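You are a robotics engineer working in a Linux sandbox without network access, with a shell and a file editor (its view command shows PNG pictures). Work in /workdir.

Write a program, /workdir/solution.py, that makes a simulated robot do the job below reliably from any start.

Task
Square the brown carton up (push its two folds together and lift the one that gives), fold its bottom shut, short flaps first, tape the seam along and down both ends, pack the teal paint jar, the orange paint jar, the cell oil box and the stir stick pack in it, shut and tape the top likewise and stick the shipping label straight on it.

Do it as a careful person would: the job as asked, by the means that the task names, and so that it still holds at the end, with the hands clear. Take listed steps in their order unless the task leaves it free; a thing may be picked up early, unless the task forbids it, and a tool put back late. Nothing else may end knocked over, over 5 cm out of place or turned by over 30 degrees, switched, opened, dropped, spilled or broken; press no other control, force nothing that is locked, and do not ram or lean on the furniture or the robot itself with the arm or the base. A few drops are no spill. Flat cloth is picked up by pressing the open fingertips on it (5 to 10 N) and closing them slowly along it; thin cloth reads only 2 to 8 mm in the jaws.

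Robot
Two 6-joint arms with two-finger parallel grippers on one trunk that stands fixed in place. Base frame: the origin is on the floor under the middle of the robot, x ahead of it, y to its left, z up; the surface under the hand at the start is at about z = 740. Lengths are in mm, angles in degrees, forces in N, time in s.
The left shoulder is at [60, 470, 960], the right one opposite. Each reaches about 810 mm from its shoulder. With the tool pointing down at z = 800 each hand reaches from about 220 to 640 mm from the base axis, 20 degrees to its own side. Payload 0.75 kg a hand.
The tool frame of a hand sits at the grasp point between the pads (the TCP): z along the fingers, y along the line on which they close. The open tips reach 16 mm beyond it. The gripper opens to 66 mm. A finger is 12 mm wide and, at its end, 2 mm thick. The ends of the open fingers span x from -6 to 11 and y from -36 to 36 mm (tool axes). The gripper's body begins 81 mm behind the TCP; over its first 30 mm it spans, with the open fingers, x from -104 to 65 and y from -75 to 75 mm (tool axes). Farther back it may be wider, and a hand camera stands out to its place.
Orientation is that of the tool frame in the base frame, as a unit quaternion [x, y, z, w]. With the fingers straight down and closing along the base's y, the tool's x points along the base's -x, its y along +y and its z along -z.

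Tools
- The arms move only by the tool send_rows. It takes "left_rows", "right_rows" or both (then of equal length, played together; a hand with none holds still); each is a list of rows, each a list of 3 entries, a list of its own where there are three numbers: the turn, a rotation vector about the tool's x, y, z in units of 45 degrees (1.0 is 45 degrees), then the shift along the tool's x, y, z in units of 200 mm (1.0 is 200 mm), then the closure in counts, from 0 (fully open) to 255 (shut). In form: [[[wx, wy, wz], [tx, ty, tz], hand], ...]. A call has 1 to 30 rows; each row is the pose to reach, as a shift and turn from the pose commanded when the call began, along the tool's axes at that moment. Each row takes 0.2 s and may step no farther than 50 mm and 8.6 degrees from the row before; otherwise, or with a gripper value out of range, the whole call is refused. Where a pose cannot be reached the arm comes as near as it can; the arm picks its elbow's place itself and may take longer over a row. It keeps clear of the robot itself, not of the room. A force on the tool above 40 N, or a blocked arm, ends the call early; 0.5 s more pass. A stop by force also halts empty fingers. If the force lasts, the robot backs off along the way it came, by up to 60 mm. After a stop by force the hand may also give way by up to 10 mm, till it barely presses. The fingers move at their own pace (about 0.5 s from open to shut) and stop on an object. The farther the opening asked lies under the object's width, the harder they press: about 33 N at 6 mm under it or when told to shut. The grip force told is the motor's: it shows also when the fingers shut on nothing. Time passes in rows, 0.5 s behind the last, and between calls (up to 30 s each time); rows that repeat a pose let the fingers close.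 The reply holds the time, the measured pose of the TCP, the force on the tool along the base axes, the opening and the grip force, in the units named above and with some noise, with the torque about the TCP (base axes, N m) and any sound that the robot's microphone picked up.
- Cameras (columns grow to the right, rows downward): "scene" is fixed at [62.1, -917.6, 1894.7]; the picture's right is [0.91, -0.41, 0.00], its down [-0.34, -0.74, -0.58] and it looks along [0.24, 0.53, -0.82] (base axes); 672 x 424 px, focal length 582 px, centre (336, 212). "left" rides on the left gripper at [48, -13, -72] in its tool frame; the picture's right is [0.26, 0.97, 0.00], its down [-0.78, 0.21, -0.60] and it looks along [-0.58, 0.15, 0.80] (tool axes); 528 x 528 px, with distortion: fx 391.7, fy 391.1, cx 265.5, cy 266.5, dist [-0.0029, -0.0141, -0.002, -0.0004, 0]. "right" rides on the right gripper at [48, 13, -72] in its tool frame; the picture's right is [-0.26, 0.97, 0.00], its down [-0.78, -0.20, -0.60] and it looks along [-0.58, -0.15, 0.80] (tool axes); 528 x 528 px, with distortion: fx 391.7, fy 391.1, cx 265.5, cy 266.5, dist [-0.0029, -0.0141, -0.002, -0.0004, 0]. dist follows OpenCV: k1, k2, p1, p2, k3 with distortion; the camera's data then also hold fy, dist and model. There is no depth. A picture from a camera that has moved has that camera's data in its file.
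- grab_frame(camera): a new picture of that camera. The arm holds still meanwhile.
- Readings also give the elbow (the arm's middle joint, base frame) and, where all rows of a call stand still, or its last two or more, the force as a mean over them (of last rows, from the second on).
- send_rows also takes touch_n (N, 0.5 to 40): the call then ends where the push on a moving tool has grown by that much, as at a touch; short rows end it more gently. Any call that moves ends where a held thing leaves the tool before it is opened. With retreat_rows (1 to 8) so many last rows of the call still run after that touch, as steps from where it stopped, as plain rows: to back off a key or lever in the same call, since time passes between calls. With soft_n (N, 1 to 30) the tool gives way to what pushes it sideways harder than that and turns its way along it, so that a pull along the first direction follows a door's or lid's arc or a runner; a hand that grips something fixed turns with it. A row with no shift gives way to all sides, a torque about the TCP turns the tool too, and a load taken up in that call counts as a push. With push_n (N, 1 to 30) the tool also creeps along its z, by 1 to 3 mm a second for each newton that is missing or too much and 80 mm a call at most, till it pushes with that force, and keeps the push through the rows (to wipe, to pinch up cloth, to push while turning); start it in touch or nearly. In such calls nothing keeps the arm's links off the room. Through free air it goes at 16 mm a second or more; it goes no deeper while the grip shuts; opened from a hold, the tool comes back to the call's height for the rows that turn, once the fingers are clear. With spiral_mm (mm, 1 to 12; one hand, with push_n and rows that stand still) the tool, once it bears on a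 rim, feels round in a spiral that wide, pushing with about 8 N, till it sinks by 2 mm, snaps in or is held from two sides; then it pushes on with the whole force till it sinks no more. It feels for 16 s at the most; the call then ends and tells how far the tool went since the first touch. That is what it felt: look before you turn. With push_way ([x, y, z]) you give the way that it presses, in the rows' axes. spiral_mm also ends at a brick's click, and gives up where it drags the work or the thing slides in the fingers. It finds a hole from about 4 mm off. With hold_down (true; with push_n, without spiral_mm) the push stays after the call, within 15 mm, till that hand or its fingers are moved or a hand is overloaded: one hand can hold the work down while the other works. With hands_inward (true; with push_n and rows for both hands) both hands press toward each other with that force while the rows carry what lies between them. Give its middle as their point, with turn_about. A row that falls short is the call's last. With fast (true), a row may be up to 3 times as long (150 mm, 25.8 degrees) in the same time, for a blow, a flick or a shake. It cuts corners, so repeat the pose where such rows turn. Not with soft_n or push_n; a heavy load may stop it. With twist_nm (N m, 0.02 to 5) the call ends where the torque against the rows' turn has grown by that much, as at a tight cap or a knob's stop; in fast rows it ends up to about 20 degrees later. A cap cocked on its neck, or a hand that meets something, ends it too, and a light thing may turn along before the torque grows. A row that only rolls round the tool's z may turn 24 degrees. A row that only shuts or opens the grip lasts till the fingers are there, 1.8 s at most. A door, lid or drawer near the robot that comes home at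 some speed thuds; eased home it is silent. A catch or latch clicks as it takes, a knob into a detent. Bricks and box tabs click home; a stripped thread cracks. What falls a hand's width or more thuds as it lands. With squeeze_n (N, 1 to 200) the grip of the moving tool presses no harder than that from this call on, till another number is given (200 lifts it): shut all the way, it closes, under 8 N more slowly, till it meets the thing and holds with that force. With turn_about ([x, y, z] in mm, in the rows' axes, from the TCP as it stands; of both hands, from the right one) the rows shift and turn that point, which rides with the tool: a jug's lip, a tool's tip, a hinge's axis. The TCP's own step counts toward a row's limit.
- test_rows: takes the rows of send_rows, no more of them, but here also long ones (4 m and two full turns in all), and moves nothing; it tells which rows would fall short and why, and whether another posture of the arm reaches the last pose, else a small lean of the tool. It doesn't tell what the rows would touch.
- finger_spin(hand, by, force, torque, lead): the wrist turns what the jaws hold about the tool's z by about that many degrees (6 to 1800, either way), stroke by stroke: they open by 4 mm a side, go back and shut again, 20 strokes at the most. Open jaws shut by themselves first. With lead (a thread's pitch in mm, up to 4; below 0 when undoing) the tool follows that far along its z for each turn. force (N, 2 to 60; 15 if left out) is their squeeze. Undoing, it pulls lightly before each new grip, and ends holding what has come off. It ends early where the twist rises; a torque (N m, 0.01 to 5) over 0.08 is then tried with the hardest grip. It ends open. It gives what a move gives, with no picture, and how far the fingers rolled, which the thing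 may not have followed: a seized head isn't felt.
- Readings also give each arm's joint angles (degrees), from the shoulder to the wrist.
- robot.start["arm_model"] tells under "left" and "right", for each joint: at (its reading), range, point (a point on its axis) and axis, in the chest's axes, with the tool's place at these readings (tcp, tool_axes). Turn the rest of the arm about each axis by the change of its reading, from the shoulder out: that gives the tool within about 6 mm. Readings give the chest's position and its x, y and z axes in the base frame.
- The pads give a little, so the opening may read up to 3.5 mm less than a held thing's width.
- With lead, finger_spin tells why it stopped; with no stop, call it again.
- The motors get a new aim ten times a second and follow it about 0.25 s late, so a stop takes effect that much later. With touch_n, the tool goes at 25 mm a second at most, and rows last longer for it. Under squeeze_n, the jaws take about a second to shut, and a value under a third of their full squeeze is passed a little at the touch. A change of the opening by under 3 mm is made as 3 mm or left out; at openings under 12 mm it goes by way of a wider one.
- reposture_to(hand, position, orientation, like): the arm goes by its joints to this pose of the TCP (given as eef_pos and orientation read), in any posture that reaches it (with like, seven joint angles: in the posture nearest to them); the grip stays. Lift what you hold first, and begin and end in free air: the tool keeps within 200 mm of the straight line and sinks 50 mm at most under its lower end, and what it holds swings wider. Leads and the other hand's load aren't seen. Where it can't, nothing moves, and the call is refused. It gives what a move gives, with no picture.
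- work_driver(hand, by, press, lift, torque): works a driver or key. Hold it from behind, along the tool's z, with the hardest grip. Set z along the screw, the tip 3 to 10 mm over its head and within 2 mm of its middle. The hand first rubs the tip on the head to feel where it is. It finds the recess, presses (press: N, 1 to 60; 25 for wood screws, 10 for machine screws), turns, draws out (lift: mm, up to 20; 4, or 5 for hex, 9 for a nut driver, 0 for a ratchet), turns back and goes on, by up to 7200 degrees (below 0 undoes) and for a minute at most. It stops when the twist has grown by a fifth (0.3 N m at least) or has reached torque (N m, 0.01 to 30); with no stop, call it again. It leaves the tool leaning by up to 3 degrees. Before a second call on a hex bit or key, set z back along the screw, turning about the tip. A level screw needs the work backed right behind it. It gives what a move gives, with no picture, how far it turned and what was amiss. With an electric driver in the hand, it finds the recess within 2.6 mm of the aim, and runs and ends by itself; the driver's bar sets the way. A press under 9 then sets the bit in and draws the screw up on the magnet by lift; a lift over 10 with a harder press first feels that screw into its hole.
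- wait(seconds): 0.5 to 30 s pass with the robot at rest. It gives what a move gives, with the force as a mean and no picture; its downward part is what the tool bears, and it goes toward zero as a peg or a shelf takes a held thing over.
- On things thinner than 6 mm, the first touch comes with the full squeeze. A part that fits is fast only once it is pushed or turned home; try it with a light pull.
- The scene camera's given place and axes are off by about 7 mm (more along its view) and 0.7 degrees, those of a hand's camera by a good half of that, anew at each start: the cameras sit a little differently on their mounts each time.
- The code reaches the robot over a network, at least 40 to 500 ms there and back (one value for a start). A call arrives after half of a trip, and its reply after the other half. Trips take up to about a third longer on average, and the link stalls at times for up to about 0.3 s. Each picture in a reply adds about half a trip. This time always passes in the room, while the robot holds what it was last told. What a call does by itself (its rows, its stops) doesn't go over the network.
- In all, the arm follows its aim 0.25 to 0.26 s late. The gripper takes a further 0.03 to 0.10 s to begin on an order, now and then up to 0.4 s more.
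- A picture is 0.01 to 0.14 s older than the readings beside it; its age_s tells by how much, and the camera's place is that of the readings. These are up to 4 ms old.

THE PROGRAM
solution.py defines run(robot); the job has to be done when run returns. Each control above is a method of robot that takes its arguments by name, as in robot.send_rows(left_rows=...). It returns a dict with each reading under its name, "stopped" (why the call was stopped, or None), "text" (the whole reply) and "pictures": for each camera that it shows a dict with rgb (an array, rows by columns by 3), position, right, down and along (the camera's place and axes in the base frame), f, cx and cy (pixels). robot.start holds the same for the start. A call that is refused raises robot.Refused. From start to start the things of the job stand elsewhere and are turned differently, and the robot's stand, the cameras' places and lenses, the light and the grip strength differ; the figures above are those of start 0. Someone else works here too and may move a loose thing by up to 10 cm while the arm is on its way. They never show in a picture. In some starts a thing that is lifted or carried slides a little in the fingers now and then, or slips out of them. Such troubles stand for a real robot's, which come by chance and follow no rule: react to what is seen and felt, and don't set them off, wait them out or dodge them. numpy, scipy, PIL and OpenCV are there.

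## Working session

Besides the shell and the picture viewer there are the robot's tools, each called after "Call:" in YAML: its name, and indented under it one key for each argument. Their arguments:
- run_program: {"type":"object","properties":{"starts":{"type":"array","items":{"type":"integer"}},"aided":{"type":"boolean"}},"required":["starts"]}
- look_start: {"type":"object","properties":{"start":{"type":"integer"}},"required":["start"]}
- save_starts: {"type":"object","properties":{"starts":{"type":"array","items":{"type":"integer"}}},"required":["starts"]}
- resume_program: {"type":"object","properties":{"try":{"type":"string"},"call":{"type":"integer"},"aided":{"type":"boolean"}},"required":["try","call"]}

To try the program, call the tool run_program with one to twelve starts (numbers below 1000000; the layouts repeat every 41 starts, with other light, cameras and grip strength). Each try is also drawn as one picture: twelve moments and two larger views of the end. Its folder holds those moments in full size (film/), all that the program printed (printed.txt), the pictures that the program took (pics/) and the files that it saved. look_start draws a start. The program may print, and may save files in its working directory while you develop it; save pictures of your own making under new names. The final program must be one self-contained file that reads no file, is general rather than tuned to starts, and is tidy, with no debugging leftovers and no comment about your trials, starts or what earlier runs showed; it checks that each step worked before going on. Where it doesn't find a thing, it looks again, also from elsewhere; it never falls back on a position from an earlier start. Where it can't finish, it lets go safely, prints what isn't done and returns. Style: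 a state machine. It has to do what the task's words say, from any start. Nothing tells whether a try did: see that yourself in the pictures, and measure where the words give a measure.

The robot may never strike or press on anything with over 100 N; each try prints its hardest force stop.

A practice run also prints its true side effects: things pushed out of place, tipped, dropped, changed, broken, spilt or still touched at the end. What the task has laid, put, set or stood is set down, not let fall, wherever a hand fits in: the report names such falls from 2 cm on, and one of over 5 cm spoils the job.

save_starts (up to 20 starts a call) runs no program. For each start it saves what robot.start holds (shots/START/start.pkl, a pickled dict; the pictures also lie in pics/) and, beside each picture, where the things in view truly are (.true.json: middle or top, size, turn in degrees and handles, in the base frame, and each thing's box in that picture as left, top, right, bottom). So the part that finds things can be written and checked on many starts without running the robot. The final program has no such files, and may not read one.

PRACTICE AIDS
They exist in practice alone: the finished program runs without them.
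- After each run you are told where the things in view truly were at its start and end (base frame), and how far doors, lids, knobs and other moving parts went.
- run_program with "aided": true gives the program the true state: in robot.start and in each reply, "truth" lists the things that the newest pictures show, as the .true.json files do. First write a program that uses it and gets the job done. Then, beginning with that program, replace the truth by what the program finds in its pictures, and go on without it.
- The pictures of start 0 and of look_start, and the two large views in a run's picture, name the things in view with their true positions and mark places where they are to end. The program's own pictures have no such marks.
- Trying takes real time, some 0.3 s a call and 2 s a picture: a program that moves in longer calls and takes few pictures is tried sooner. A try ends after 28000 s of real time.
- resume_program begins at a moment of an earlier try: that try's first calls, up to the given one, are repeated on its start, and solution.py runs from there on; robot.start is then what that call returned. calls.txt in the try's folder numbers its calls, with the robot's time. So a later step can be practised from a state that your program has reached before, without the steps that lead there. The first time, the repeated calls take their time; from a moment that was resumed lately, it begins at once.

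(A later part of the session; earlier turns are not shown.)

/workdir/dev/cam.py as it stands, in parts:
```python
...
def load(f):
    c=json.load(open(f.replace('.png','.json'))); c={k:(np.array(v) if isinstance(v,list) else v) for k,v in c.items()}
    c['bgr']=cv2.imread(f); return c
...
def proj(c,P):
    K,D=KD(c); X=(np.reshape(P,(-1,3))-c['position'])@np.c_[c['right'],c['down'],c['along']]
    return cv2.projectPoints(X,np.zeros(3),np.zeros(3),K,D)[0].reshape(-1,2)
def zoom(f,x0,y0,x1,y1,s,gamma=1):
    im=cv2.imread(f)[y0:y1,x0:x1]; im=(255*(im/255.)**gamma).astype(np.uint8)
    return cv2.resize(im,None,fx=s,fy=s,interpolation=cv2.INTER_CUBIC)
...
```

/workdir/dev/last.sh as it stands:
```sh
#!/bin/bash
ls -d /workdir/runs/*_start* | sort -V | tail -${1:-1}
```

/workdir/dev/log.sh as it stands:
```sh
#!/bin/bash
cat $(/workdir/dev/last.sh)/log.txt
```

```bash
cd /workdir; dev/log.sh | cut -c1-250 | grep -v -e qmove -e enter -e name| tail -18 | sed 's/ T:[^ ]*//'; d=$(dev/last.sh); python3 - <<E
import sys,glob,cv2,numpy as np
f=sorted(glob.glob('$d/L*scene.png'))
ims=[cv2.resize(cv2.imread(x)[90:340,160:350],None,fx=1.5,fy=1.5,interpolation=cv2.INTER_CUBIC) for x in (f[2],f[4],f[6],f[8])]
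cv2.imwrite('dev/a.png',np.hstack(ims))
E
```

```text
#206 r e[ 2 -2  0] F[-2 -6 -7] W87 B:90,90,85,90 in[351,-121,911,-92] 
     roller [ 349. -253.  873.] off [-8.  0. -9.] turn [-0.   0.1  1.3] tilt 89 age 0
#208 r e[ 2 -4  0] F[-3 -9 -7] W87 B:90,90,85,90 in[351,-121,911,-92] 
     roller [ 347. -247.  873.] off [-9.  0. -9.] turn [ 0.  -0.2  1.2] tilt 89 age 0
#210 r e[-1 -4 -1] F[ -4 -11  -7] W87 B:90,90,85,90 in[351,-121,911,-92] 
     roller [ 348. -249.  874.] off [ -6. -10.  -8.] turn [-0.1  0.7  4.3] tilt 90 age 0
#212 r e[ 1  2 -6] F[ 0 -5 -9] W87 B:90,90,85,90 in[352,-121,911,-92] 
     roller [ 349. -245.  889.] off [ -6. -17.  -7.] turn [-0.2  0.8  6.2] tilt 91 age 0
#214 r e[-3  0  9] F[ -2 -10  -7] W87 B:90,90,85,90 in[352,-121,911,-92] 
     roller [ 350. -239.  924.] off [ -5. -18.  -7.] turn [-0.3  1.2  6.4] tilt 92 age 0
#216 r e[-2  2  1] F[-2 -9 -7] W87 B:90,90,85,90 in[352,-121,911,-92] 
     roller [ 350. -235.  927.] off [ -3. -18.  -5.] turn [-0.5  1.9  6.5] tilt 91 age 0
#218 r e[ 0 -3 -1] F[ -3 -11  -6] W87 B:90,90,86,90 in[352,-121,911,-92] 
     roller [ 355. -231.  931.] off [ -1. -19.  -0.] turn [-0.5  2.   6.5] tilt 91 age 0
#220 r e[-3  5  2] F[ -4 -10  -5] W87 B:90,90,89,90 in[352,-121,911,-92] 
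     roller [ 354. -190.  929.] off [ -3. -18.  -2.] turn [-0.3  1.3  6.1] tilt 92 age 0
#222 r e[ 1 -1  0] F[ -3 -11  -5] W87 B:90,90,89,90 in[352,-121,911,-92] 
     roller [ 355. -178.  930.] off [ -3. -20.  -1.] turn [-0.4  1.5  6.8] tilt 91 age 0
```

View /workdir/dev/a.png

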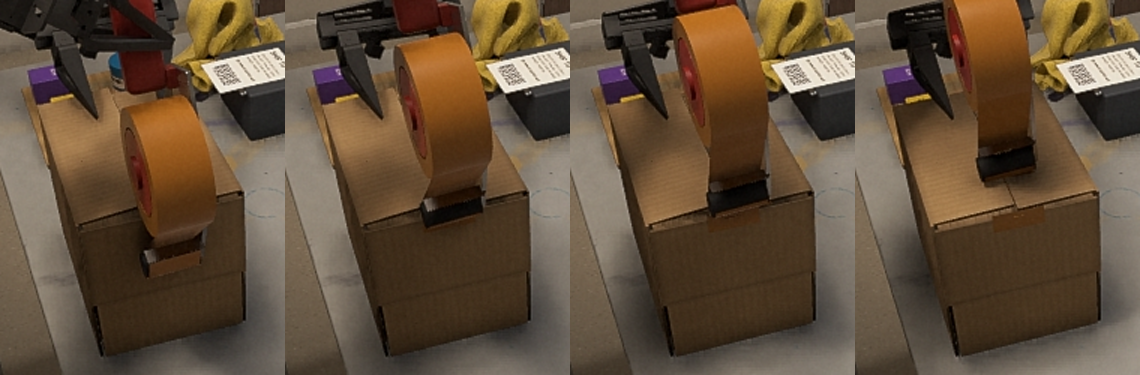

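```bash
cd /workdir; ls dev; wc -l dev/*.py; cat solution.py
```

```text
__pycache__
a.png
b.png
cam.py
dry.py
fitk.py
id.py
kin.py
last.sh
layouts.py
lib.py
log.sh
m0.png
m18.png
m2.py
m25.png
m9.png
mont.py
pm.py
tab.py
   28 dev/cam.py
   36 dev/dry.py
   23 dev/fitk.py
   10 dev/id.py
   64 dev/kin.py
   24 dev/layouts.py
  250 dev/lib.py
   10 dev/m2.py
   18 dev/mont.py
   10 dev/pm.py
   14 dev/tab.py
  487 total
import sys; sys.path.insert(0,'/workdir/dev')
from lib import *
def run(robot):
    b=Bot(robot); X=V(1,0,0); Y=V(0,1,0)
    c,ex,ey=B=box(b)
    G=lambda e: attitude(az(ey),e)
    S=c-ey*110+UP*178+V(8,0,9)
    def step(s,z,e):
        track(b,right=[gunpose(b,S+ey*s+UP*z,G(e))],fmax=30); b.look('scene'); gunlog(b)
    step(-20,-45,75); step(-8,-45,75); step(4,-45,75); step(4,-25,75); step(4,-5,72); step(8,5,68); step(25,4,62); step(50,4,60); step(75,4,60)
    b.look('left')
```

```bash
cd /workdir; cat dev/lib.py; cat dev/kin.py
```

```text
import numpy as np, pickle, glob, os, json
from kin import *
np.set_printoptions(precision=1,suppress=True,linewidth=200)
H=('left','right')
def rv(R): return Rot.from_matrix(R).as_rotvec(degrees=True)
def mat(v): return Rot.from_rotvec(v,degrees=True).as_matrix()
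def key(r): return (r.get('t'),tuple(r['left_eef_pos']),tuple(r['right_eef_pos']))
def P(*a):
    with open('log.txt','a') as f: print(*a,file=f)
class Bot:
    def __init__(s,robot):
        s.robot=robot; r=s.r=robot.start; s.n=0; s.mem={}; s.T={}; s.log={}; s.verbose=True
        s.cmd={h:s.pose(h) for h in H}; s.g={h:0 for h in H}
        if r['t']>0:
            best=(1e9,None,None); k0=key(r)
            for f in sorted(glob.glob('/workdir/runs/*/states.pkl'),reverse=True)[:60]:
                try: L=pickle.load(open(f,'rb'))
                except Exception: continue
                for k,v in L.items():
                    d=abs(k[0]-k0[0])*2+np.abs(V(*k[1],*k[2])-V(*k0[1],*k0[2])).sum()
                    if d<best[0]-1e-6: best=(d,f,v)
            s.cmd,s.g,s.mem,s.n,s.T=pickle.loads(best[2]); P('resumed from',best[1],s.n,'dist %.1f'%best[0])
        s.truth(r)
    def truth(s,r):
        for t in r.get('truth') or []:
            t['n']=s.n; s.T[t['name'].replace('brown carton ','')]=t
    def save(s):
        with open('moves.jsonl','a') as f: f.write(json.dumps(dict(n=s.n,cmd={h:[s.cmd[h][0].tolist(),s.cmd[h][1].tolist()] for h in H},r={k:v for k,v in s.r.items() if k.startswith(H) or k in('t','stopped','truth')}))+'\n')
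        s.log[key(s.r)]=pickle.dumps((s.cmd,s.g,s.mem,s.n,s.T)); pickle.dump(s.log,open('states.pkl','wb'))
    def pose(s,h): return np.array(s.r[h+'_eef_pos'],float),Rot.from_quat(s.r[h+'_orientation']).as_matrix()
    def q(s,h): return q6(s.r[h+'_joint angles'])
    def F(s,h): return np.array(s.r[h+'_ft_force'])
    def look(s,*cams):
        out=[]
        for c in cams:
            r=s.robot.grab_frame(camera=c); s.n+=1; s.truth(r); out.append(r['pictures'][c])
            with open('looks.jsonl','a') as f: f.write(json.dumps(dict(n=s.n,cam=c,r={k:v for k,v in s.r.items() if k.startswith(H) or k=='t'},truth=r.get('truth')))+'\n')
            import cv2; cv2.imwrite(f'L{s.n:03d}_{c}.png',out[-1]['rgb'][:,:,::-1])
            json.dump({k:(np.asarray(v).tolist()) for k,v in out[-1].items() if k!='rgb'},open(f'L{s.n:03d}_{c}.json','w'))
        return out[0] if len(out)==1 else out
    def angles(s):
        T={n:t for n,t in s.T.items() if t['n']==s.n}
        g=lambda n:('%d'%T[n]['now'] if n in T else '-')
        w=[T[n]['now'] if n!='back wall' else 180-T[n]['now'] for n in ('left wall','right wall','back wall') if n in T]
        o='W'+('%d'%w[0] if w else '-')
        for e in ('bottom','top'): o+=' '+e[0].upper()+':'+','.join(g(f'{a} {e} flap') for a in ('left','right','front','back'))
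        if 'inside' in T: o+=' in'+str([int(x) for x in T['inside']['top']+[T['inside']['yaw']]]).replace(' ','')
        return o
    def report(s,hands):
        if not s.verbose: return
        r=s.r
        for h in hands:
            p,R=s.pose(h)
            P(f"#{s.n} {h[0]} p{p.round().astype(int)} e{(p-s.cmd[h][0]).round().astype(int)} F{s.F(h).round().astype(int)} g{r[h+'_finger_gap']:.0f}",s.angles(), (r['stopped'] or '')[:70])
        extra={k:v for k,v in r.items() if not k.startswith(('left_','right_','left joints','right joints','chest','stop')) and k not in('stopped','text','t','truth','pictures')}
        if extra: P('    ',extra)
    def wait(s,t=0.5):
        s.r=s.robot.wait(seconds=t); s.n+=1; s.truth(s.r); s.save()
    def go(s,left=None,right=None,mm=30,deg=7,hold=0,**kw):
        "left/right: list of waypoints (p,R[,grip]); equal counts; None entries keep"
        W={h:w for h,w in (('left',left),('right',right)) if w is not None}
        W={h:([w] if isinstance(w,tuple) else w) for h,w in W.items()}
        cur={h:(*s.cmd[h],s.g[h]) for h in W}; seq={h:[] for h in W}
        for i in range(max(len(w) for w in W.values())):
            nxt={}
            for h in W:
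                w=W[h][min(i,len(W[h])-1)]
                nxt[h]=(cur[h][0] if w[0] is None else np.array(w[0],float),cur[h][1] if w[1] is None else w[1],w[2] if len(w)>2 else cur[h][2])
            n=max(1,int(np.ceil(max(max(np.linalg.norm(nxt[h][0]-cur[h][0])/mm,np.linalg.norm(rv(cur[h][1].T@nxt[h][1]))/deg) for h in W)-1e-6)))
            for h in W:
                v=rv(cur[h][1].T@nxt[h][1])
                for k in range(1,n+1): seq[h].append((cur[h][0]+(nxt[h][0]-cur[h][0])*k/n,cur[h][1]@mat(v*k/n),nxt[h][2]))
            cur=nxt
        for h in W: seq[h]+= [seq[h][-1]]*hold
        N=len(seq[h])
        for h in W:
            q=s.q(h); worst=(1e9,)
            for k,(p,R,g) in enumerate(seq[h]):
                sol=ik(h,p,R)
                qn=min(sol,key=lambda x:np.abs(x-q).sum()) if sol else None
                if qn is None or (np.abs(qn-q).max()>60 and abs(q[4])>6): raise RuntimeError(f'{h} row {k}/{N} unreachable from {q} p={p} sol={sol}')
                q=qn
                c=clear(h,q)
                if c[0]<worst[0]: worst=(*c,k,p.round())
            if worst[0]<8: P('!LOW',h,s.n+1,worst)
        for a in range(0,N,30):
            args={}
            for h in W:
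                p0,R0=s.cmd[h]
                args[h+'_rows']=[[(rv(R0.T@R)/45).tolist(),(R0.T@(p-p0)/200).tolist(),int(g)] for p,R,g in seq[h][a:a+30]]
            s.r=s.robot.send_rows(**args,**kw); s.n+=1; s.truth(s.r)
            for h in W:
                p,R,g=seq[h][a:a+30][-1]; s.g[h]=g
                s.cmd[h]=(p,R)
                if s.r['stopped'] or 'push_n' in kw or 'soft_n' in kw:
                    pm,Rm=s.pose(h); s.cmd[h]=(pm,Rm if np.linalg.norm(rv(Rm.T@R))>3 else R)
            s.save(); s.report(W)
            if s.r['stopped']: return False
        return True
    def move(s,h,p=None,R=None,g=None,**kw):
        return s.go(**{h:(p,R,s.g[h] if g is None else g)},**kw)
    def settle(s,**goal):
        s.go(**{h:(s.cmd[h][0]+p-s.pose(h)[0],R@s.pose(h)[1].T@s.cmd[h][1]) for h,(p,R) in goal.items()})
    def reach(s,h,p,R=None,g=None,**kw):
        R=s.cmd[h][1] if R is None else R
        s.move(h,p,R,g,**kw); s.settle(**{h:(np.array(p,float),R)})
    def by(s,h,d,R=None,**kw): return s.move(h,s.cmd[h][0]+V(*d),R,**kw)
    def grip(s,h,g,**kw): return s.go(**{h:(None,None,g)},hold=2,**kw)
    def jpath(s,h,p,R,pick=None):
        q0=min(ik(h,*s.cmd[h]),key=lambda q:np.abs(q-s.q(h)).sum())
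        sol=ik(h,np.array(p,float),R)
        if pick is not None: sol=[q for q in sol if np.sign(q[4])==pick]
        q1=min(sol,key=lambda q:np.abs(q-q0).sum())
        n=int(np.abs(q1-q0).max()/4)+1
        return [fk(h,q0+(q1-q0)*k/n) for k in range(1,n+1)]
    def jmove(s,h,p,R,pick=None,**kw): return s.go(**{h:s.jpath(h,p,R,pick)},**kw)
def cframe(b):
    t=b.T['inside']; y=t['yaw']; u=Rz(y)@V(1,0,0); w=Rz(y)@V(0,1,0)
    c=V(*t['top'])+44.5*w; c[2]=740
    return c,u,w,y
def tip(p,R,x=0,z=16): return np.array(p,float)-R@V(x,0,z)
KJ=V(72,450,370,65,150,20)
def loaded(b,h,p,R,F):
    q=min(ik(h,p,R),key=lambda x:np.abs(x-b.q(h)).sum())
    return fk(h,q+np.degrees(jac(h,q)[:3].T@F/KJ))
CAMP={'left':V(48,-13,-72),'right':V(48,13,-72)}
CAMA={'left':unit(V(-.58,.15,.80)),'right':unit(V(-.58,-.15,.80))}
def campose(h,target,R,dist):
    "TCP pose with orientation R whose camera has target on its axis at dist"
    return V(*target)-R@(CAMP[h]+CAMA[h]*dist),R
def gun(b,h='right'):
    t=b.T['red tape gun']; p,R=b.pose(h)
    hd=V(*t['handles'][0]); c=V(*t['centre'])
    P('   gun n',t['n'],'c',c,'yaw',t['yaw'],'tilt',t['tilt'],'in tool: handle',R.T@(hd-p),'centre',R.T@(c-p),'size',t['size'])
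def attitude(t,e):
    "gun axes for travel azimuth t and handle elevation e"
    t=Rz(t)@V(1,0,0); c,s=np.cos(np.radians(e)),np.sin(np.radians(e))
    return np.c_[-c*t-s*UP,-s*t+c*UP,np.cross(UP,t)]
def gunpose(b,roller,G):
    return V(*roller)-G@b.mem['roller'],G@b.mem['grip']
def takegun(b,hd,y,dip=55,fw=40):
    gx=Rz(y)@V(1,0,0); R=aim(y,dip); p=hd+gx*fw-UP*9
    b.jmove('right',p+UP*110,R); b.look('right')
    b.reach('right',p,R); b.grip('right',255)
    b.mem['roller']=V(236-fw,-35,9); b.mem['grip']=aim(0,dip)
    b.by('right',(0,0,150),mm=15)
def true_roller(b):
    "true roller middle and gun axes from the truth's centre, handle and tilt"
    t=b.T['red tape gun']; hd=V(*t['handles'][0]); c=V(*t['centre']); d=unit(c-hd)
    G0=b.pose('right')[1]@b.mem['grip'].T
    gz=unit(G0[:,2]-d*(d@G0[:,2])); G=frame(gz,d)@Rz(-10.2)
    return hd+G@V(236,-35,0),G
def gunlog(b):
    r,G=true_roller(b); p,R=b.pose('right'); G0=R@b.mem['grip'].T; t=b.T['red tape gun']
    P('     roller',r.round(),'off',(r-p-G0@b.mem['roller']).round(),'turn',rv(G0.T@G).round(1),'tilt',t['tilt'],'age',b.n-t['n'])
def dense(poses,mm=25,deg=6):
    out=[poses[0][:2]]
    for p,R,*_ in poses[1:]:
        p0,R0=out[-1]; v=rv(R0.T@R); n=max(1,int(np.ceil(max(np.linalg.norm(p-p0)/mm,np.linalg.norm(v)/deg))))
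        out+=[(p0+(p-p0)*k/n,R0@mat(v*k/n)) for k in range(1,n+1)]
    return out
def branches(h,poses):
    "[(margin, joint path)] for each wrist branch that can follow the poses"
    D=dense(poses); res=[]
    for q in ik(h,*D[0]):
        Q=[q]
        for p,R in D[1:]:
            s=ik(h,p,R)
            if not s: Q=None; break
            q=min(s,key=lambda x:np.abs(x-Q[-1]).sum())
            if np.abs(q-Q[-1]).max()>45: Q=None; break
            Q.append(q)
        if Q: Q=np.array(Q); res.append((min((Q-LO).min(),(HI-Q).min()),Q))
    return sorted(res,key=lambda r:-r[0])
def qmove(b,h,q1,**kw):
    q0=min(ik(h,*b.cmd[h]),key=lambda q:np.abs(q-b.q(h)).sum()); n=int(np.abs(q1-q0).max()/4)+1
    path=[fk(h,q0+(q1-q0)*k/n) for k in range(1,n+1)]
    P('   qmove',h,q0.round(),q1.round(),'low %.0f'%min(p[2] for p,R in path))
    if h=='right' and 'roller' in b.mem: P('!  roller path',[(p+R@b.mem['grip'].T@b.mem['roller']).round().astype(int).tolist() for p,R in path[::max(1,n//5)]])
    ok=b.go(**{h:path},**kw)
    if np.abs(b.q(h)-q1).max()>15: P('   WRONG BRANCH',b.q(h))
    return ok
def enter(b,h,*options):
    "joint move to the first pose of the option with the best joint margin"
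    c=[(m,i,Q) for i,o in enumerate(options) for m,Q in branches(h,o)]
    if not c: raise RuntimeError(f'{h}: no branch')
    m,i,Q=max(c,key=lambda x:min(x[0],15)-.02*np.abs(x[2][0]-b.q(h)).sum())
    P('   enter',h,'option',i,'margin %.0f'%m,Q.min(0).round(),Q.max(0).round())
    qmove(b,h,Q[0]); return options[i]
def parts(b): P('    ',{k.replace(' wall',''):[int(x) for x in v['centre']] for k,v in b.T.items() if 'wall' in k and v['n']==b.n})
def showq(h,poses):
    for p,R,*_ in poses: P('!',p.round(),[q.round() for q in ik(h,p,R)])

def corners(x,y,z): return [(a,b,c) for a in x for b in y for c in z]
BODY=np.array(corners((-22,22),(-75,0,75),(-111,-81))+corners((-104,),(-25,25),(-130,-81))+corners((65,),(-28,28),(-111,-81))+corners((-32,32),(-42,42),(-140,-180,-220)),float)
def clear(h,q):
    e,w,p,R,_=chain(h,q)
    pts=np.vstack([p+BODY@R.T,[e+(w-e)*t-UP*32 for t in (0,.5,.75,1)]])
    dx,dz=pts[:,0]-197,pts[:,2]-835
    plat=np.where((dx>0)&(dz>0),np.hypot(dx,dz),np.maximum(dx,dz))
    tab=pts[:,2]-740
    return min((round(plat.min()),'platform'),(round(tab.min()),'table'))
def flap(b,name):
    "pivot, direction along wall (outward of the tube end), inward normal of a flap"
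    t=b.T[name+' flap']; pv=V(*t['pivot']); ax=unit(V(*t['axis'])); d=V(*t['centre'])-pv; d=unit(d-ax*(d@ax))
    d0=rot(ax,-t['now'])@d
    return pv,d0,np.cross(ax,d0),ax
def near(h,p,R,q):
    s=ik(h,p,R)
    if not s: raise RuntimeError(f'{h} cannot reach {p}')
    return min(s,key=lambda x:np.abs(x-q).sum())
def push(b,h):
    "force that the hand exerts, from the joints' deflection"
    q=b.q(h); dq=np.radians(near(h,*b.cmd[h],q)-q); J=jac(h,q)[:3]
    return np.linalg.solve((J/KJ)@J.T,J@dq)
def track(b,gain=.7,fmax=24,mm=20,deg=6,each=None,**W):
    "follow poses one call each; the command leads by the integrated error; a hand that bears fmax stays"
    off={h:near(h,*b.cmd[h],b.q(h))-b.q(h) for h in W}; live=list(W)
    for i in range(max(map(len,W.values()))):
        goal={h:near(h,*W[h][min(i,len(W[h])-1)][:2],b.q(h)) for h in live}
        v=b.verbose; b.verbose=False
        ok=b.go(**{h:fk(h,goal[h]+off[h]) for h in live},mm=mm,deg=deg); b.verbose=v
        o=f'#{b.n}'
        for h in list(live):
            off[h]=off[h]+gain*(goal[h]-b.q(h))
            o+=f" {h[0]} e{(b.pose(h)[0]-fk(h,goal[h])[0]).round().astype(int)} F{b.F(h).round().astype(int)}"
            if np.linalg.norm(b.F(h))>fmax: live.remove(h)
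        if v: P(o,b.angles(),(b.r['stopped'] or '')[:60])
        if not ok or not live: return False
        if each and each(i): break
    return True
def box(b):
    "centre on the table, across (to the far side) and along (to the left) of a standing carton"
    t=b.T['inside']; ey=-Rz(t['yaw'])@V(1,0,0)
    if ey[1]<0: ey=-ey
    return V(*t['top'][:2],740),np.cross(ey,UP),ey
def az(v): return np.degrees(np.arctan2(v[1],v[0]))
def longpinch(B,h,side,a,zh,r=58,inset=14,lean=25,flip=1):
    "pose pinching the long flap on side (+1 far) at the hand's end, flap folded by a"
    c,ex,ey=B; e=-ey if h=='left' else ey; t=np.radians(a); n=-side*ex
    d=np.cos(t)*UP+np.sin(t)*n; z=np.cos(np.radians(lean))*e-np.sin(np.radians(lean))*d
    return c+side*77*ex-e*(103-inset)+UP*(zh-740)+r*d,frame(z,x=-flip*d)
def shortpush(B,h,a,zh,s,roll=90):
    c,ex,ey=B; n=-ey if h=='left' else ey; t=np.radians(a)
    R=aim(az(n),np.interp(a,[0,60,140],[45,55,78]),roll); r=np.interp(a,[60,140],[58,50])
    return tip(c-107*n+s*ex+UP*(zh-744)+r*(np.cos(t)*UP+np.sin(t)*n)-4*(np.cos(t)*n-np.sin(t)*UP),R),R
def back(P_,d): return P_[0]-P_[1][:,2]*d,P_[1]
def longpush(B,h,side,a,zh,r=58,dip=42,roll=0,s=0):
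    c,ex,ey=B; t=np.radians(a); n=-side*ex; R=aim(az(-ey if h=='left' else ey)+30,dip,roll)
    return tip(c+side*77*ex+s*ey+UP*(zh-740)+r*(np.cos(t)*UP+np.sin(t)*n)-5*(np.cos(t)*n-np.sin(t)*UP),R),R
import numpy as np
from scipy.spatial.transform import Rotation as Rot
def rot(axis,deg):
    return Rot.from_rotvec(np.asarray(axis,float)/np.linalg.norm(axis)*np.radians(deg)).as_matrix()
def Rx(a):
    c,s=np.cos(np.radians(a)),np.sin(np.radians(a)); return np.array([[1,0,0],[0,c,-s],[0,s,c]])
def Ry(a):
    c,s=np.cos(np.radians(a)),np.sin(np.radians(a)); return np.array([[c,0,s],[0,1,0],[-s,0,c]])
def Rz(a):
    c,s=np.cos(np.radians(a)),np.sin(np.radians(a)); return np.array([[c,-s,0],[s,c,0],[0,0,1]])
DOWN=np.diag([-1.,1,-1])
UP=np.array([0,0,1.])
def V(*a): return np.array(a,float)
def unit(v): return np.asarray(v,float)/np.linalg.norm(v)
def aim(az,dip,roll=0):
    "tool pointing toward azimuth az, dip degrees below level; roll 0: camera below / block above"
    return Rz(az)@Ry(dip-90)@DOWN@Rz(roll)
def frame(z,x=None,y=None):
    z=unit(z)
    if x is not None:
        x=unit(x-z*(z@x)); return np.c_[x,np.cross(z,x),z]
    y=unit(y-z*(z@y)); return np.c_[np.cross(y,z),y,z]
SH={'left':V(60,470,960),'right':V(60,-470,960)}
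SG={'left':-1,'right':1}
L1,L2,L3,OFF=305.94,300.,199.9,11.31
LO=V(-175,-104,2,-175,-105,-175); HI=V(175,70,178,175,126,175)
T0=Ry(-90)@DOWN
def chain(h,q):
    s=SG[h]
    A=Rz(s*q[0]); B=A@Ry(q[1]); e=SH[h]+B@V(60,0,300)
    C=B@Ry(q[2]-90); w=e+C@V(L2,0,0)
    D=C@Rx(s*q[3]); E=D@Ry(q[4]); F=E@Rx(s*q[5])
    return e,w,w+F@V(L3,0,0),F@T0,(A,B,C,D,E,F)
def fk(h,q):
    c=chain(h,q); return c[2],c[3]
def ik(h,p,R):
    s=SG[h]; w=p-L3*R[:,2]-SH[h]
    r=np.hypot(w[0],w[1]); d=np.linalg.norm(w)
    c=(d*d-L1*L1-L2*L2)/(2*L1*L2)
    if abs(c)>1: return []
    bend=np.degrees(np.arccos(c))
    el=np.degrees(np.arctan2(w[2],r)+np.arctan2(L2*np.sin(np.radians(bend)),L1+L2*c))
    q1=s*np.degrees(np.arctan2(w[1],w[0])); q2=90-OFF-el; q3=bend+OFF
    M=(Rz(s*q1)@Ry(q2+q3-90)).T@R@T0.T
    out=[]
    for sg in (1,-1):
        q5=sg*np.degrees(np.arccos(np.clip(M[0,0],-1,1)))
        q4=np.degrees(np.arctan2(sg*M[1,0],-sg*M[2,0])); q6=np.degrees(np.arctan2(sg*M[0,1],sg*M[0,2]))
        q=V(q1,q2,q3,s*q4,q5,s*q6)
        if (q>=LO).all() and (q<=HI).all(): out.append(q)
    return out
def jac(h,q):
    e,w,p,R,(A,B,C,D,E,F)=chain(h,q); s=SG[h]
    ax=[s*UP,A[:,1],A[:,1],s*C[:,0],D[:,1],s*E[:,0]]; pt=[SH[h],SH[h],e,w,w,w]
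    return np.array([np.r_[np.cross(a,(p-o)/1000),a] for a,o in zip(ax,pt)]).T
def q6(j): return np.delete(np.array(j,float),2)
if __name__=='__main__':
    import pickle
    for s in (0,5,27):
        d=pickle.load(open(f'/workdir/shots/{s}/start.pkl','rb'))
        for h in SH:
            q=q6(d[h+'_joint angles']); p,R=fk(h,q); Rm=Rot.from_quat(d[h+'_orientation']).as_matrix()
            print(h,(p-d[h+'_eef_pos']).round(1),Rot.from_matrix(R@Rm.T).as_rotvec(degrees=True).round(2),[x.round(1) for x in ik(h,np.array(d[h+'_eef_pos']),Rm)],q)
    print(fk('right',V(24.6,-2.6,107.5,-12.5,52.8,30.2)),Rot.from_quat([0,0.976,0.002,0.216]).as_matrix())
```

```bash
cd /workdir; ls runs/046*/ runs/046*/film runs/046*/pics; cat runs/046*/log.txt; cat dev/cam.py dev/pm.py dev/log.sh dev/last.sh dev/dry.py; cat runs/046*/printed.txt | tail -30
```

```text
runs/046_start7/:
L207_scene.json
L207_scene.png
L209_scene.json
L209_scene.png
L211_scene.json
L211_scene.png
L213_scene.json
L213_scene.png
L215_scene.json
L215_scene.png
L217_scene.json
L217_scene.png
L219_scene.json
L219_scene.png
L221_scene.json
L221_scene.png
L223_scene.json
L223_scene.png
L224_left.json
L224_left.png
calls.txt
film
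film.png
log.txt
looks.jsonl
moves.jsonl
pics
printed.txt
solution.py
states.pkl

runs/046_start7/film:
00_351s.png
01_371s.png
02_387s.png
03_388s.png
04_389s.png
05_391s.png
06_392s.png
07_393s.png
08_395s.png
09_396s.png
10_397s.png
11_398s.png

runs/046_start7/pics:
252_scene.json
252_scene.png
254_scene.json
254_scene.png
256_scene.json
256_scene.png
258_scene.json
258_scene.png
260_scene.json
260_scene.png
262_scene.json
262_scene.png
264_scene.json
264_scene.png
266_scene.json
266_scene.png
268_scene.json
268_scene.png
269_left.json
269_left.png
resumed from /workdir/runs/045_start7/states.pkl 205 dist 0.3
#206 r e[ 2 -2  0] F[-2 -6 -7] W87 B:90,90,85,90 T:-,-,1,0 in[351,-121,911,-92] 
     roller [ 349. -253.  873.] off [-8.  0. -9.] turn [-0.   0.1  1.3] tilt 89 age 0
#208 r e[ 2 -4  0] F[-3 -9 -7] W87 B:90,90,85,90 T:-,-,-,0 in[351,-121,911,-92] 
     roller [ 347. -247.  873.] off [-9.  0. -9.] turn [ 0.  -0.2  1.2] tilt 89 age 0
#210 r e[-1 -4 -1] F[ -4 -11  -7] W87 B:90,90,85,90 T:-,-,-,0 in[351,-121,911,-92] 
     roller [ 348. -249.  874.] off [ -6. -10.  -8.] turn [-0.1  0.7  4.3] tilt 90 age 0
#212 r e[ 1  2 -6] F[ 0 -5 -9] W87 B:90,90,85,90 T:-,-,-,0 in[352,-121,911,-92] 
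     roller [ 349. -245.  889.] off [ -6. -17.  -7.] turn [-0.2  0.8  6.2] tilt 91 age 0
#214 r e[-3  0  9] F[ -2 -10  -7] W87 B:90,90,85,90 T:-,-,-,0 in[352,-121,911,-92] 
     roller [ 350. -239.  924.] off [ -5. -18.  -7.] turn [-0.3  1.2  6.4] tilt 92 age 0
#216 r e[-2  2  1] F[-2 -9 -7] W87 B:90,90,85,90 T:-,-,-,0 in[352,-121,911,-92] 
     roller [ 350. -235.  927.] off [ -3. -18.  -5.] turn [-0.5  1.9  6.5] tilt 91 age 0
#218 r e[ 0 -3 -1] F[ -3 -11  -6] W87 B:90,90,86,90 T:-,-,-,0 in[352,-121,911,-92] 
     roller [ 355. -231.  931.] off [ -1. -19.  -0.] turn [-0.5  2.   6.5] tilt 91 age 0
#220 r e[-3  5  2] F[ -4 -10  -5] W87 B:90,90,89,90 T:-,-,-,0 in[352,-121,911,-92] 
     roller [ 354. -190.  929.] off [ -3. -18.  -2.] turn [-0.3  1.3  6.1] tilt 92 age 0
#222 r e[ 1 -1  0] F[ -3 -11  -5] W87 B:90,90,89,90 T:-,-,-,0 in[352,-121,911,-92] 
     roller [ 355. -178.  930.] off [ -3. -20.  -1.] turn [-0.4  1.5  6.8] tilt 91 age 0
import json,numpy as np,cv2
np.set_printoptions(precision=1,suppress=True,linewidth=200)
def load(f):
    c=json.load(open(f.replace('.png','.json'))); c={k:(np.array(v) if isinstance(v,list) else v) for k,v in c.items()}
    c['bgr']=cv2.imread(f); return c
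def KD(c): return np.array([[c['f'],0,c['cx']],[0,c.get('fy',c['f']),c['cy']],[0,0,1.]]),np.array(c.get('dist',np.zeros(5)),float)
def ray(c,uv):
    K,D=KD(c); n=cv2.undistortPoints(np.array(uv,float).reshape(-1,1,2),K,D).reshape(-1,2)
    return n[:,:1]*c['right']+n[:,1:]*c['down']+c['along']
def onz(c,uv,z):
    d=ray(c,uv); return c['position']+d*((z-c['position'][2])/d[:,2:])
def proj(c,P):
    K,D=KD(c); X=(np.reshape(P,(-1,3))-c['position'])@np.c_[c['right'],c['down'],c['along']]
    return cv2.projectPoints(X,np.zeros(3),np.zeros(3),K,D)[0].reshape(-1,2)
def zoom(f,x0,y0,x1,y1,s,gamma=1):
    im=cv2.imread(f)[y0:y1,x0:x1]; im=(255*(im/255.)**gamma).astype(np.uint8)
    return cv2.resize(im,None,fx=s,fy=s,interpolation=cv2.INTER_CUBIC)
def ortho(c,z,x0,x1,y0,y1,s=2,gamma=1,grid=50):
    "top view at height z: x up, y to the left"
    xs=np.arange(x1,x0,-1/s); ys=np.arange(y1,y0,-1/s)
    X,Y=np.meshgrid(xs,ys,indexing='ij'); uv=proj(c,np.c_[X.ravel(),Y.ravel(),np.full(X.size,z)].astype(float)).astype(np.float32).reshape(*X.shape,2)
    im=cv2.remap(c['bgr'],uv[...,0],uv[...,1],cv2.INTER_CUBIC); im=(255*(im/255.)**gamma).astype(np.uint8)
    if grid:
        for x in range(int(np.ceil(x0/grid))*grid,int(x1),grid):
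            cv2.line(im,(0,int((x1-x)*s)),(12,int((x1-x)*s)),(0,255,0)); cv2.putText(im,str(x),(12,int((x1-x)*s)+4),0,.4,(0,255,0))
        for y in range(int(np.ceil(y0/grid))*grid,int(y1),grid):
            cv2.line(im,(int((y1-y)*s),0),(int((y1-y)*s),12),(0,255,0)); cv2.putText(im,str(y),(int((y1-y)*s)-15,24),0,.4,(0,255,0))
    return im
#!/usr/bin/env python3
# usage: pm.py out cols scale files...
import sys; sys.path.insert(0,'/workdir/dev')
from mont import *
import os
out,cols,sc=sys.argv[1],int(sys.argv[2]),float(sys.argv[3])
ims=[]
for f in sys.argv[4:]:
    im=cv2.imread(f); cv2.putText(im,os.path.basename(f)[:-4],(4,18),0,0.6,(0,255,255),2); ims.append(im)
cv2.imwrite(out,mont(ims,cols,sc))
#!/bin/bash
cat $(/workdir/dev/last.sh)/log.txt
#!/bin/bash
ls -d /workdir/runs/*_start* | sort -V | tail -${1:-1}
#!/usr/bin/env python3
# usage: dry.py run_dir call  -- kinematic dry run of solution.py from that moment (or: dry.py START)
import sys,os,json,pickle,runpy,traceback; sys.path.insert(0,'/workdir/dev')
from lib import *
import lib
class Fake:
    class Refused(Exception): pass
    def __init__(s,r):
        s.start=r; s.r=dict(r); s.q={h:q6(r[h+'_joint angles']) for h in H}; s.cmd=None
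    def reply(s): s.r=dict(s.r); s.r['t']+=1; s.r['stopped']=None; return s.r
    def send_rows(s,**kw):
        s.r=dict(s.r)
        for h in H:
            rows=kw.get(h+'_rows')
            if not rows: continue
            p0,R0=s.bot.cmd[h]
            for w,t,g in rows:
                p,R=p0+R0@V(*t)*200,R0@mat(V(*w)*45)
                s.q[h]=min(ik(h,p,R),key=lambda q:np.abs(q-s.q[h]).sum())
            s.r[h+'_eef_pos']=p.tolist(); s.r[h+'_orientation']=Rot.from_matrix(R).as_quat().tolist(); s.r[h+'_joint angles']=np.insert(s.q[h],2,0).tolist()
        return s.reply()
    def wait(s,**kw): return s.reply()
    def grab_frame(s,camera): return dict(pictures={camera:dict(rgb=np.zeros((8,8,3),np.uint8))},truth=s.r.get('truth'))
if len(sys.argv)>2:
    L=[json.loads(l) for l in open(f'/workdir/runs/{sys.argv[1]}/moves.jsonl')]
    r=[l for l in L if l['n']==int(sys.argv[2])][0]['r']
else:
    r=pickle.load(open(f'/workdir/shots/{sys.argv[1]}/start.pkl','rb'))
    r['truth']=[t for c in ('scene','left','right') for t in json.load(open(f'/workdir/shots/{sys.argv[1]}/pics/000_{c}.true.json'))['things']]
os.makedirs('/tmp/dry',exist_ok=True); os.chdir('/tmp/dry'); open('log.txt','w').close()
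f=Fake(r); init=Bot.__init__
def init2(s,robot): init(s,robot); f.bot=s
Bot.__init__=init2; Bot.save=lambda s:None
try: runpy.run_path('/workdir/solution.py')['run'](f); print('DRY OK')
except Exception as e: print('DRY FAIL',traceback.format_exc().split('solution.py')[-1][:200] if 0 else [ (x.lineno,x.line[:60]) for x in traceback.extract_tb(sys.exc_info()[2]) if 'solution' in x.filename],repr(e)[:300])
print(''.join(l for l in open('log.txt') if 'qmove' in l or 'enter' in l or 'WRONG' in l or l.startswith('!')),end='')
```

View /workdir/start0/pics/000_scene.png

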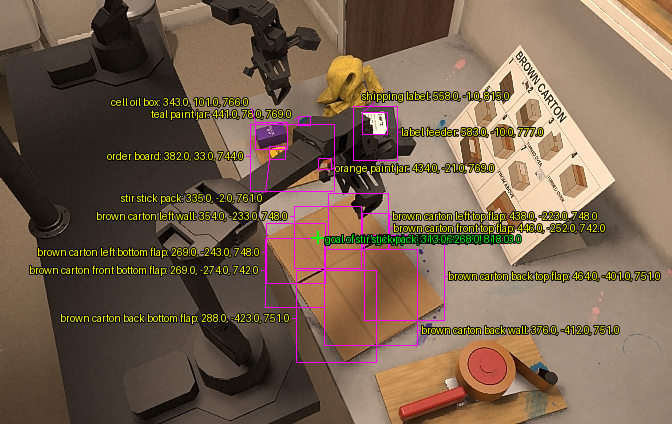

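```bash
cd /workdir; python3 - <<'E'
import sys; sys.path.insert(0,'dev')
from cam import *
ims=[]
for n in (207,211,213,215,217,219,221,223):
    f=f'runs/046_start7/L{n}_scene.png'; c=load(f); u,v=proj(c,np.array([[350,-200,920.]]))[0].astype(int)
    ims.append(zoom(f,u-70,v-70,u+70,v+60,2.4,.8))
cv2.imwrite('dev/a.png',np.vstack([np.hstack(ims[:4]),np.hstack(ims[4:])]))
E
```

```text
(no output)
```

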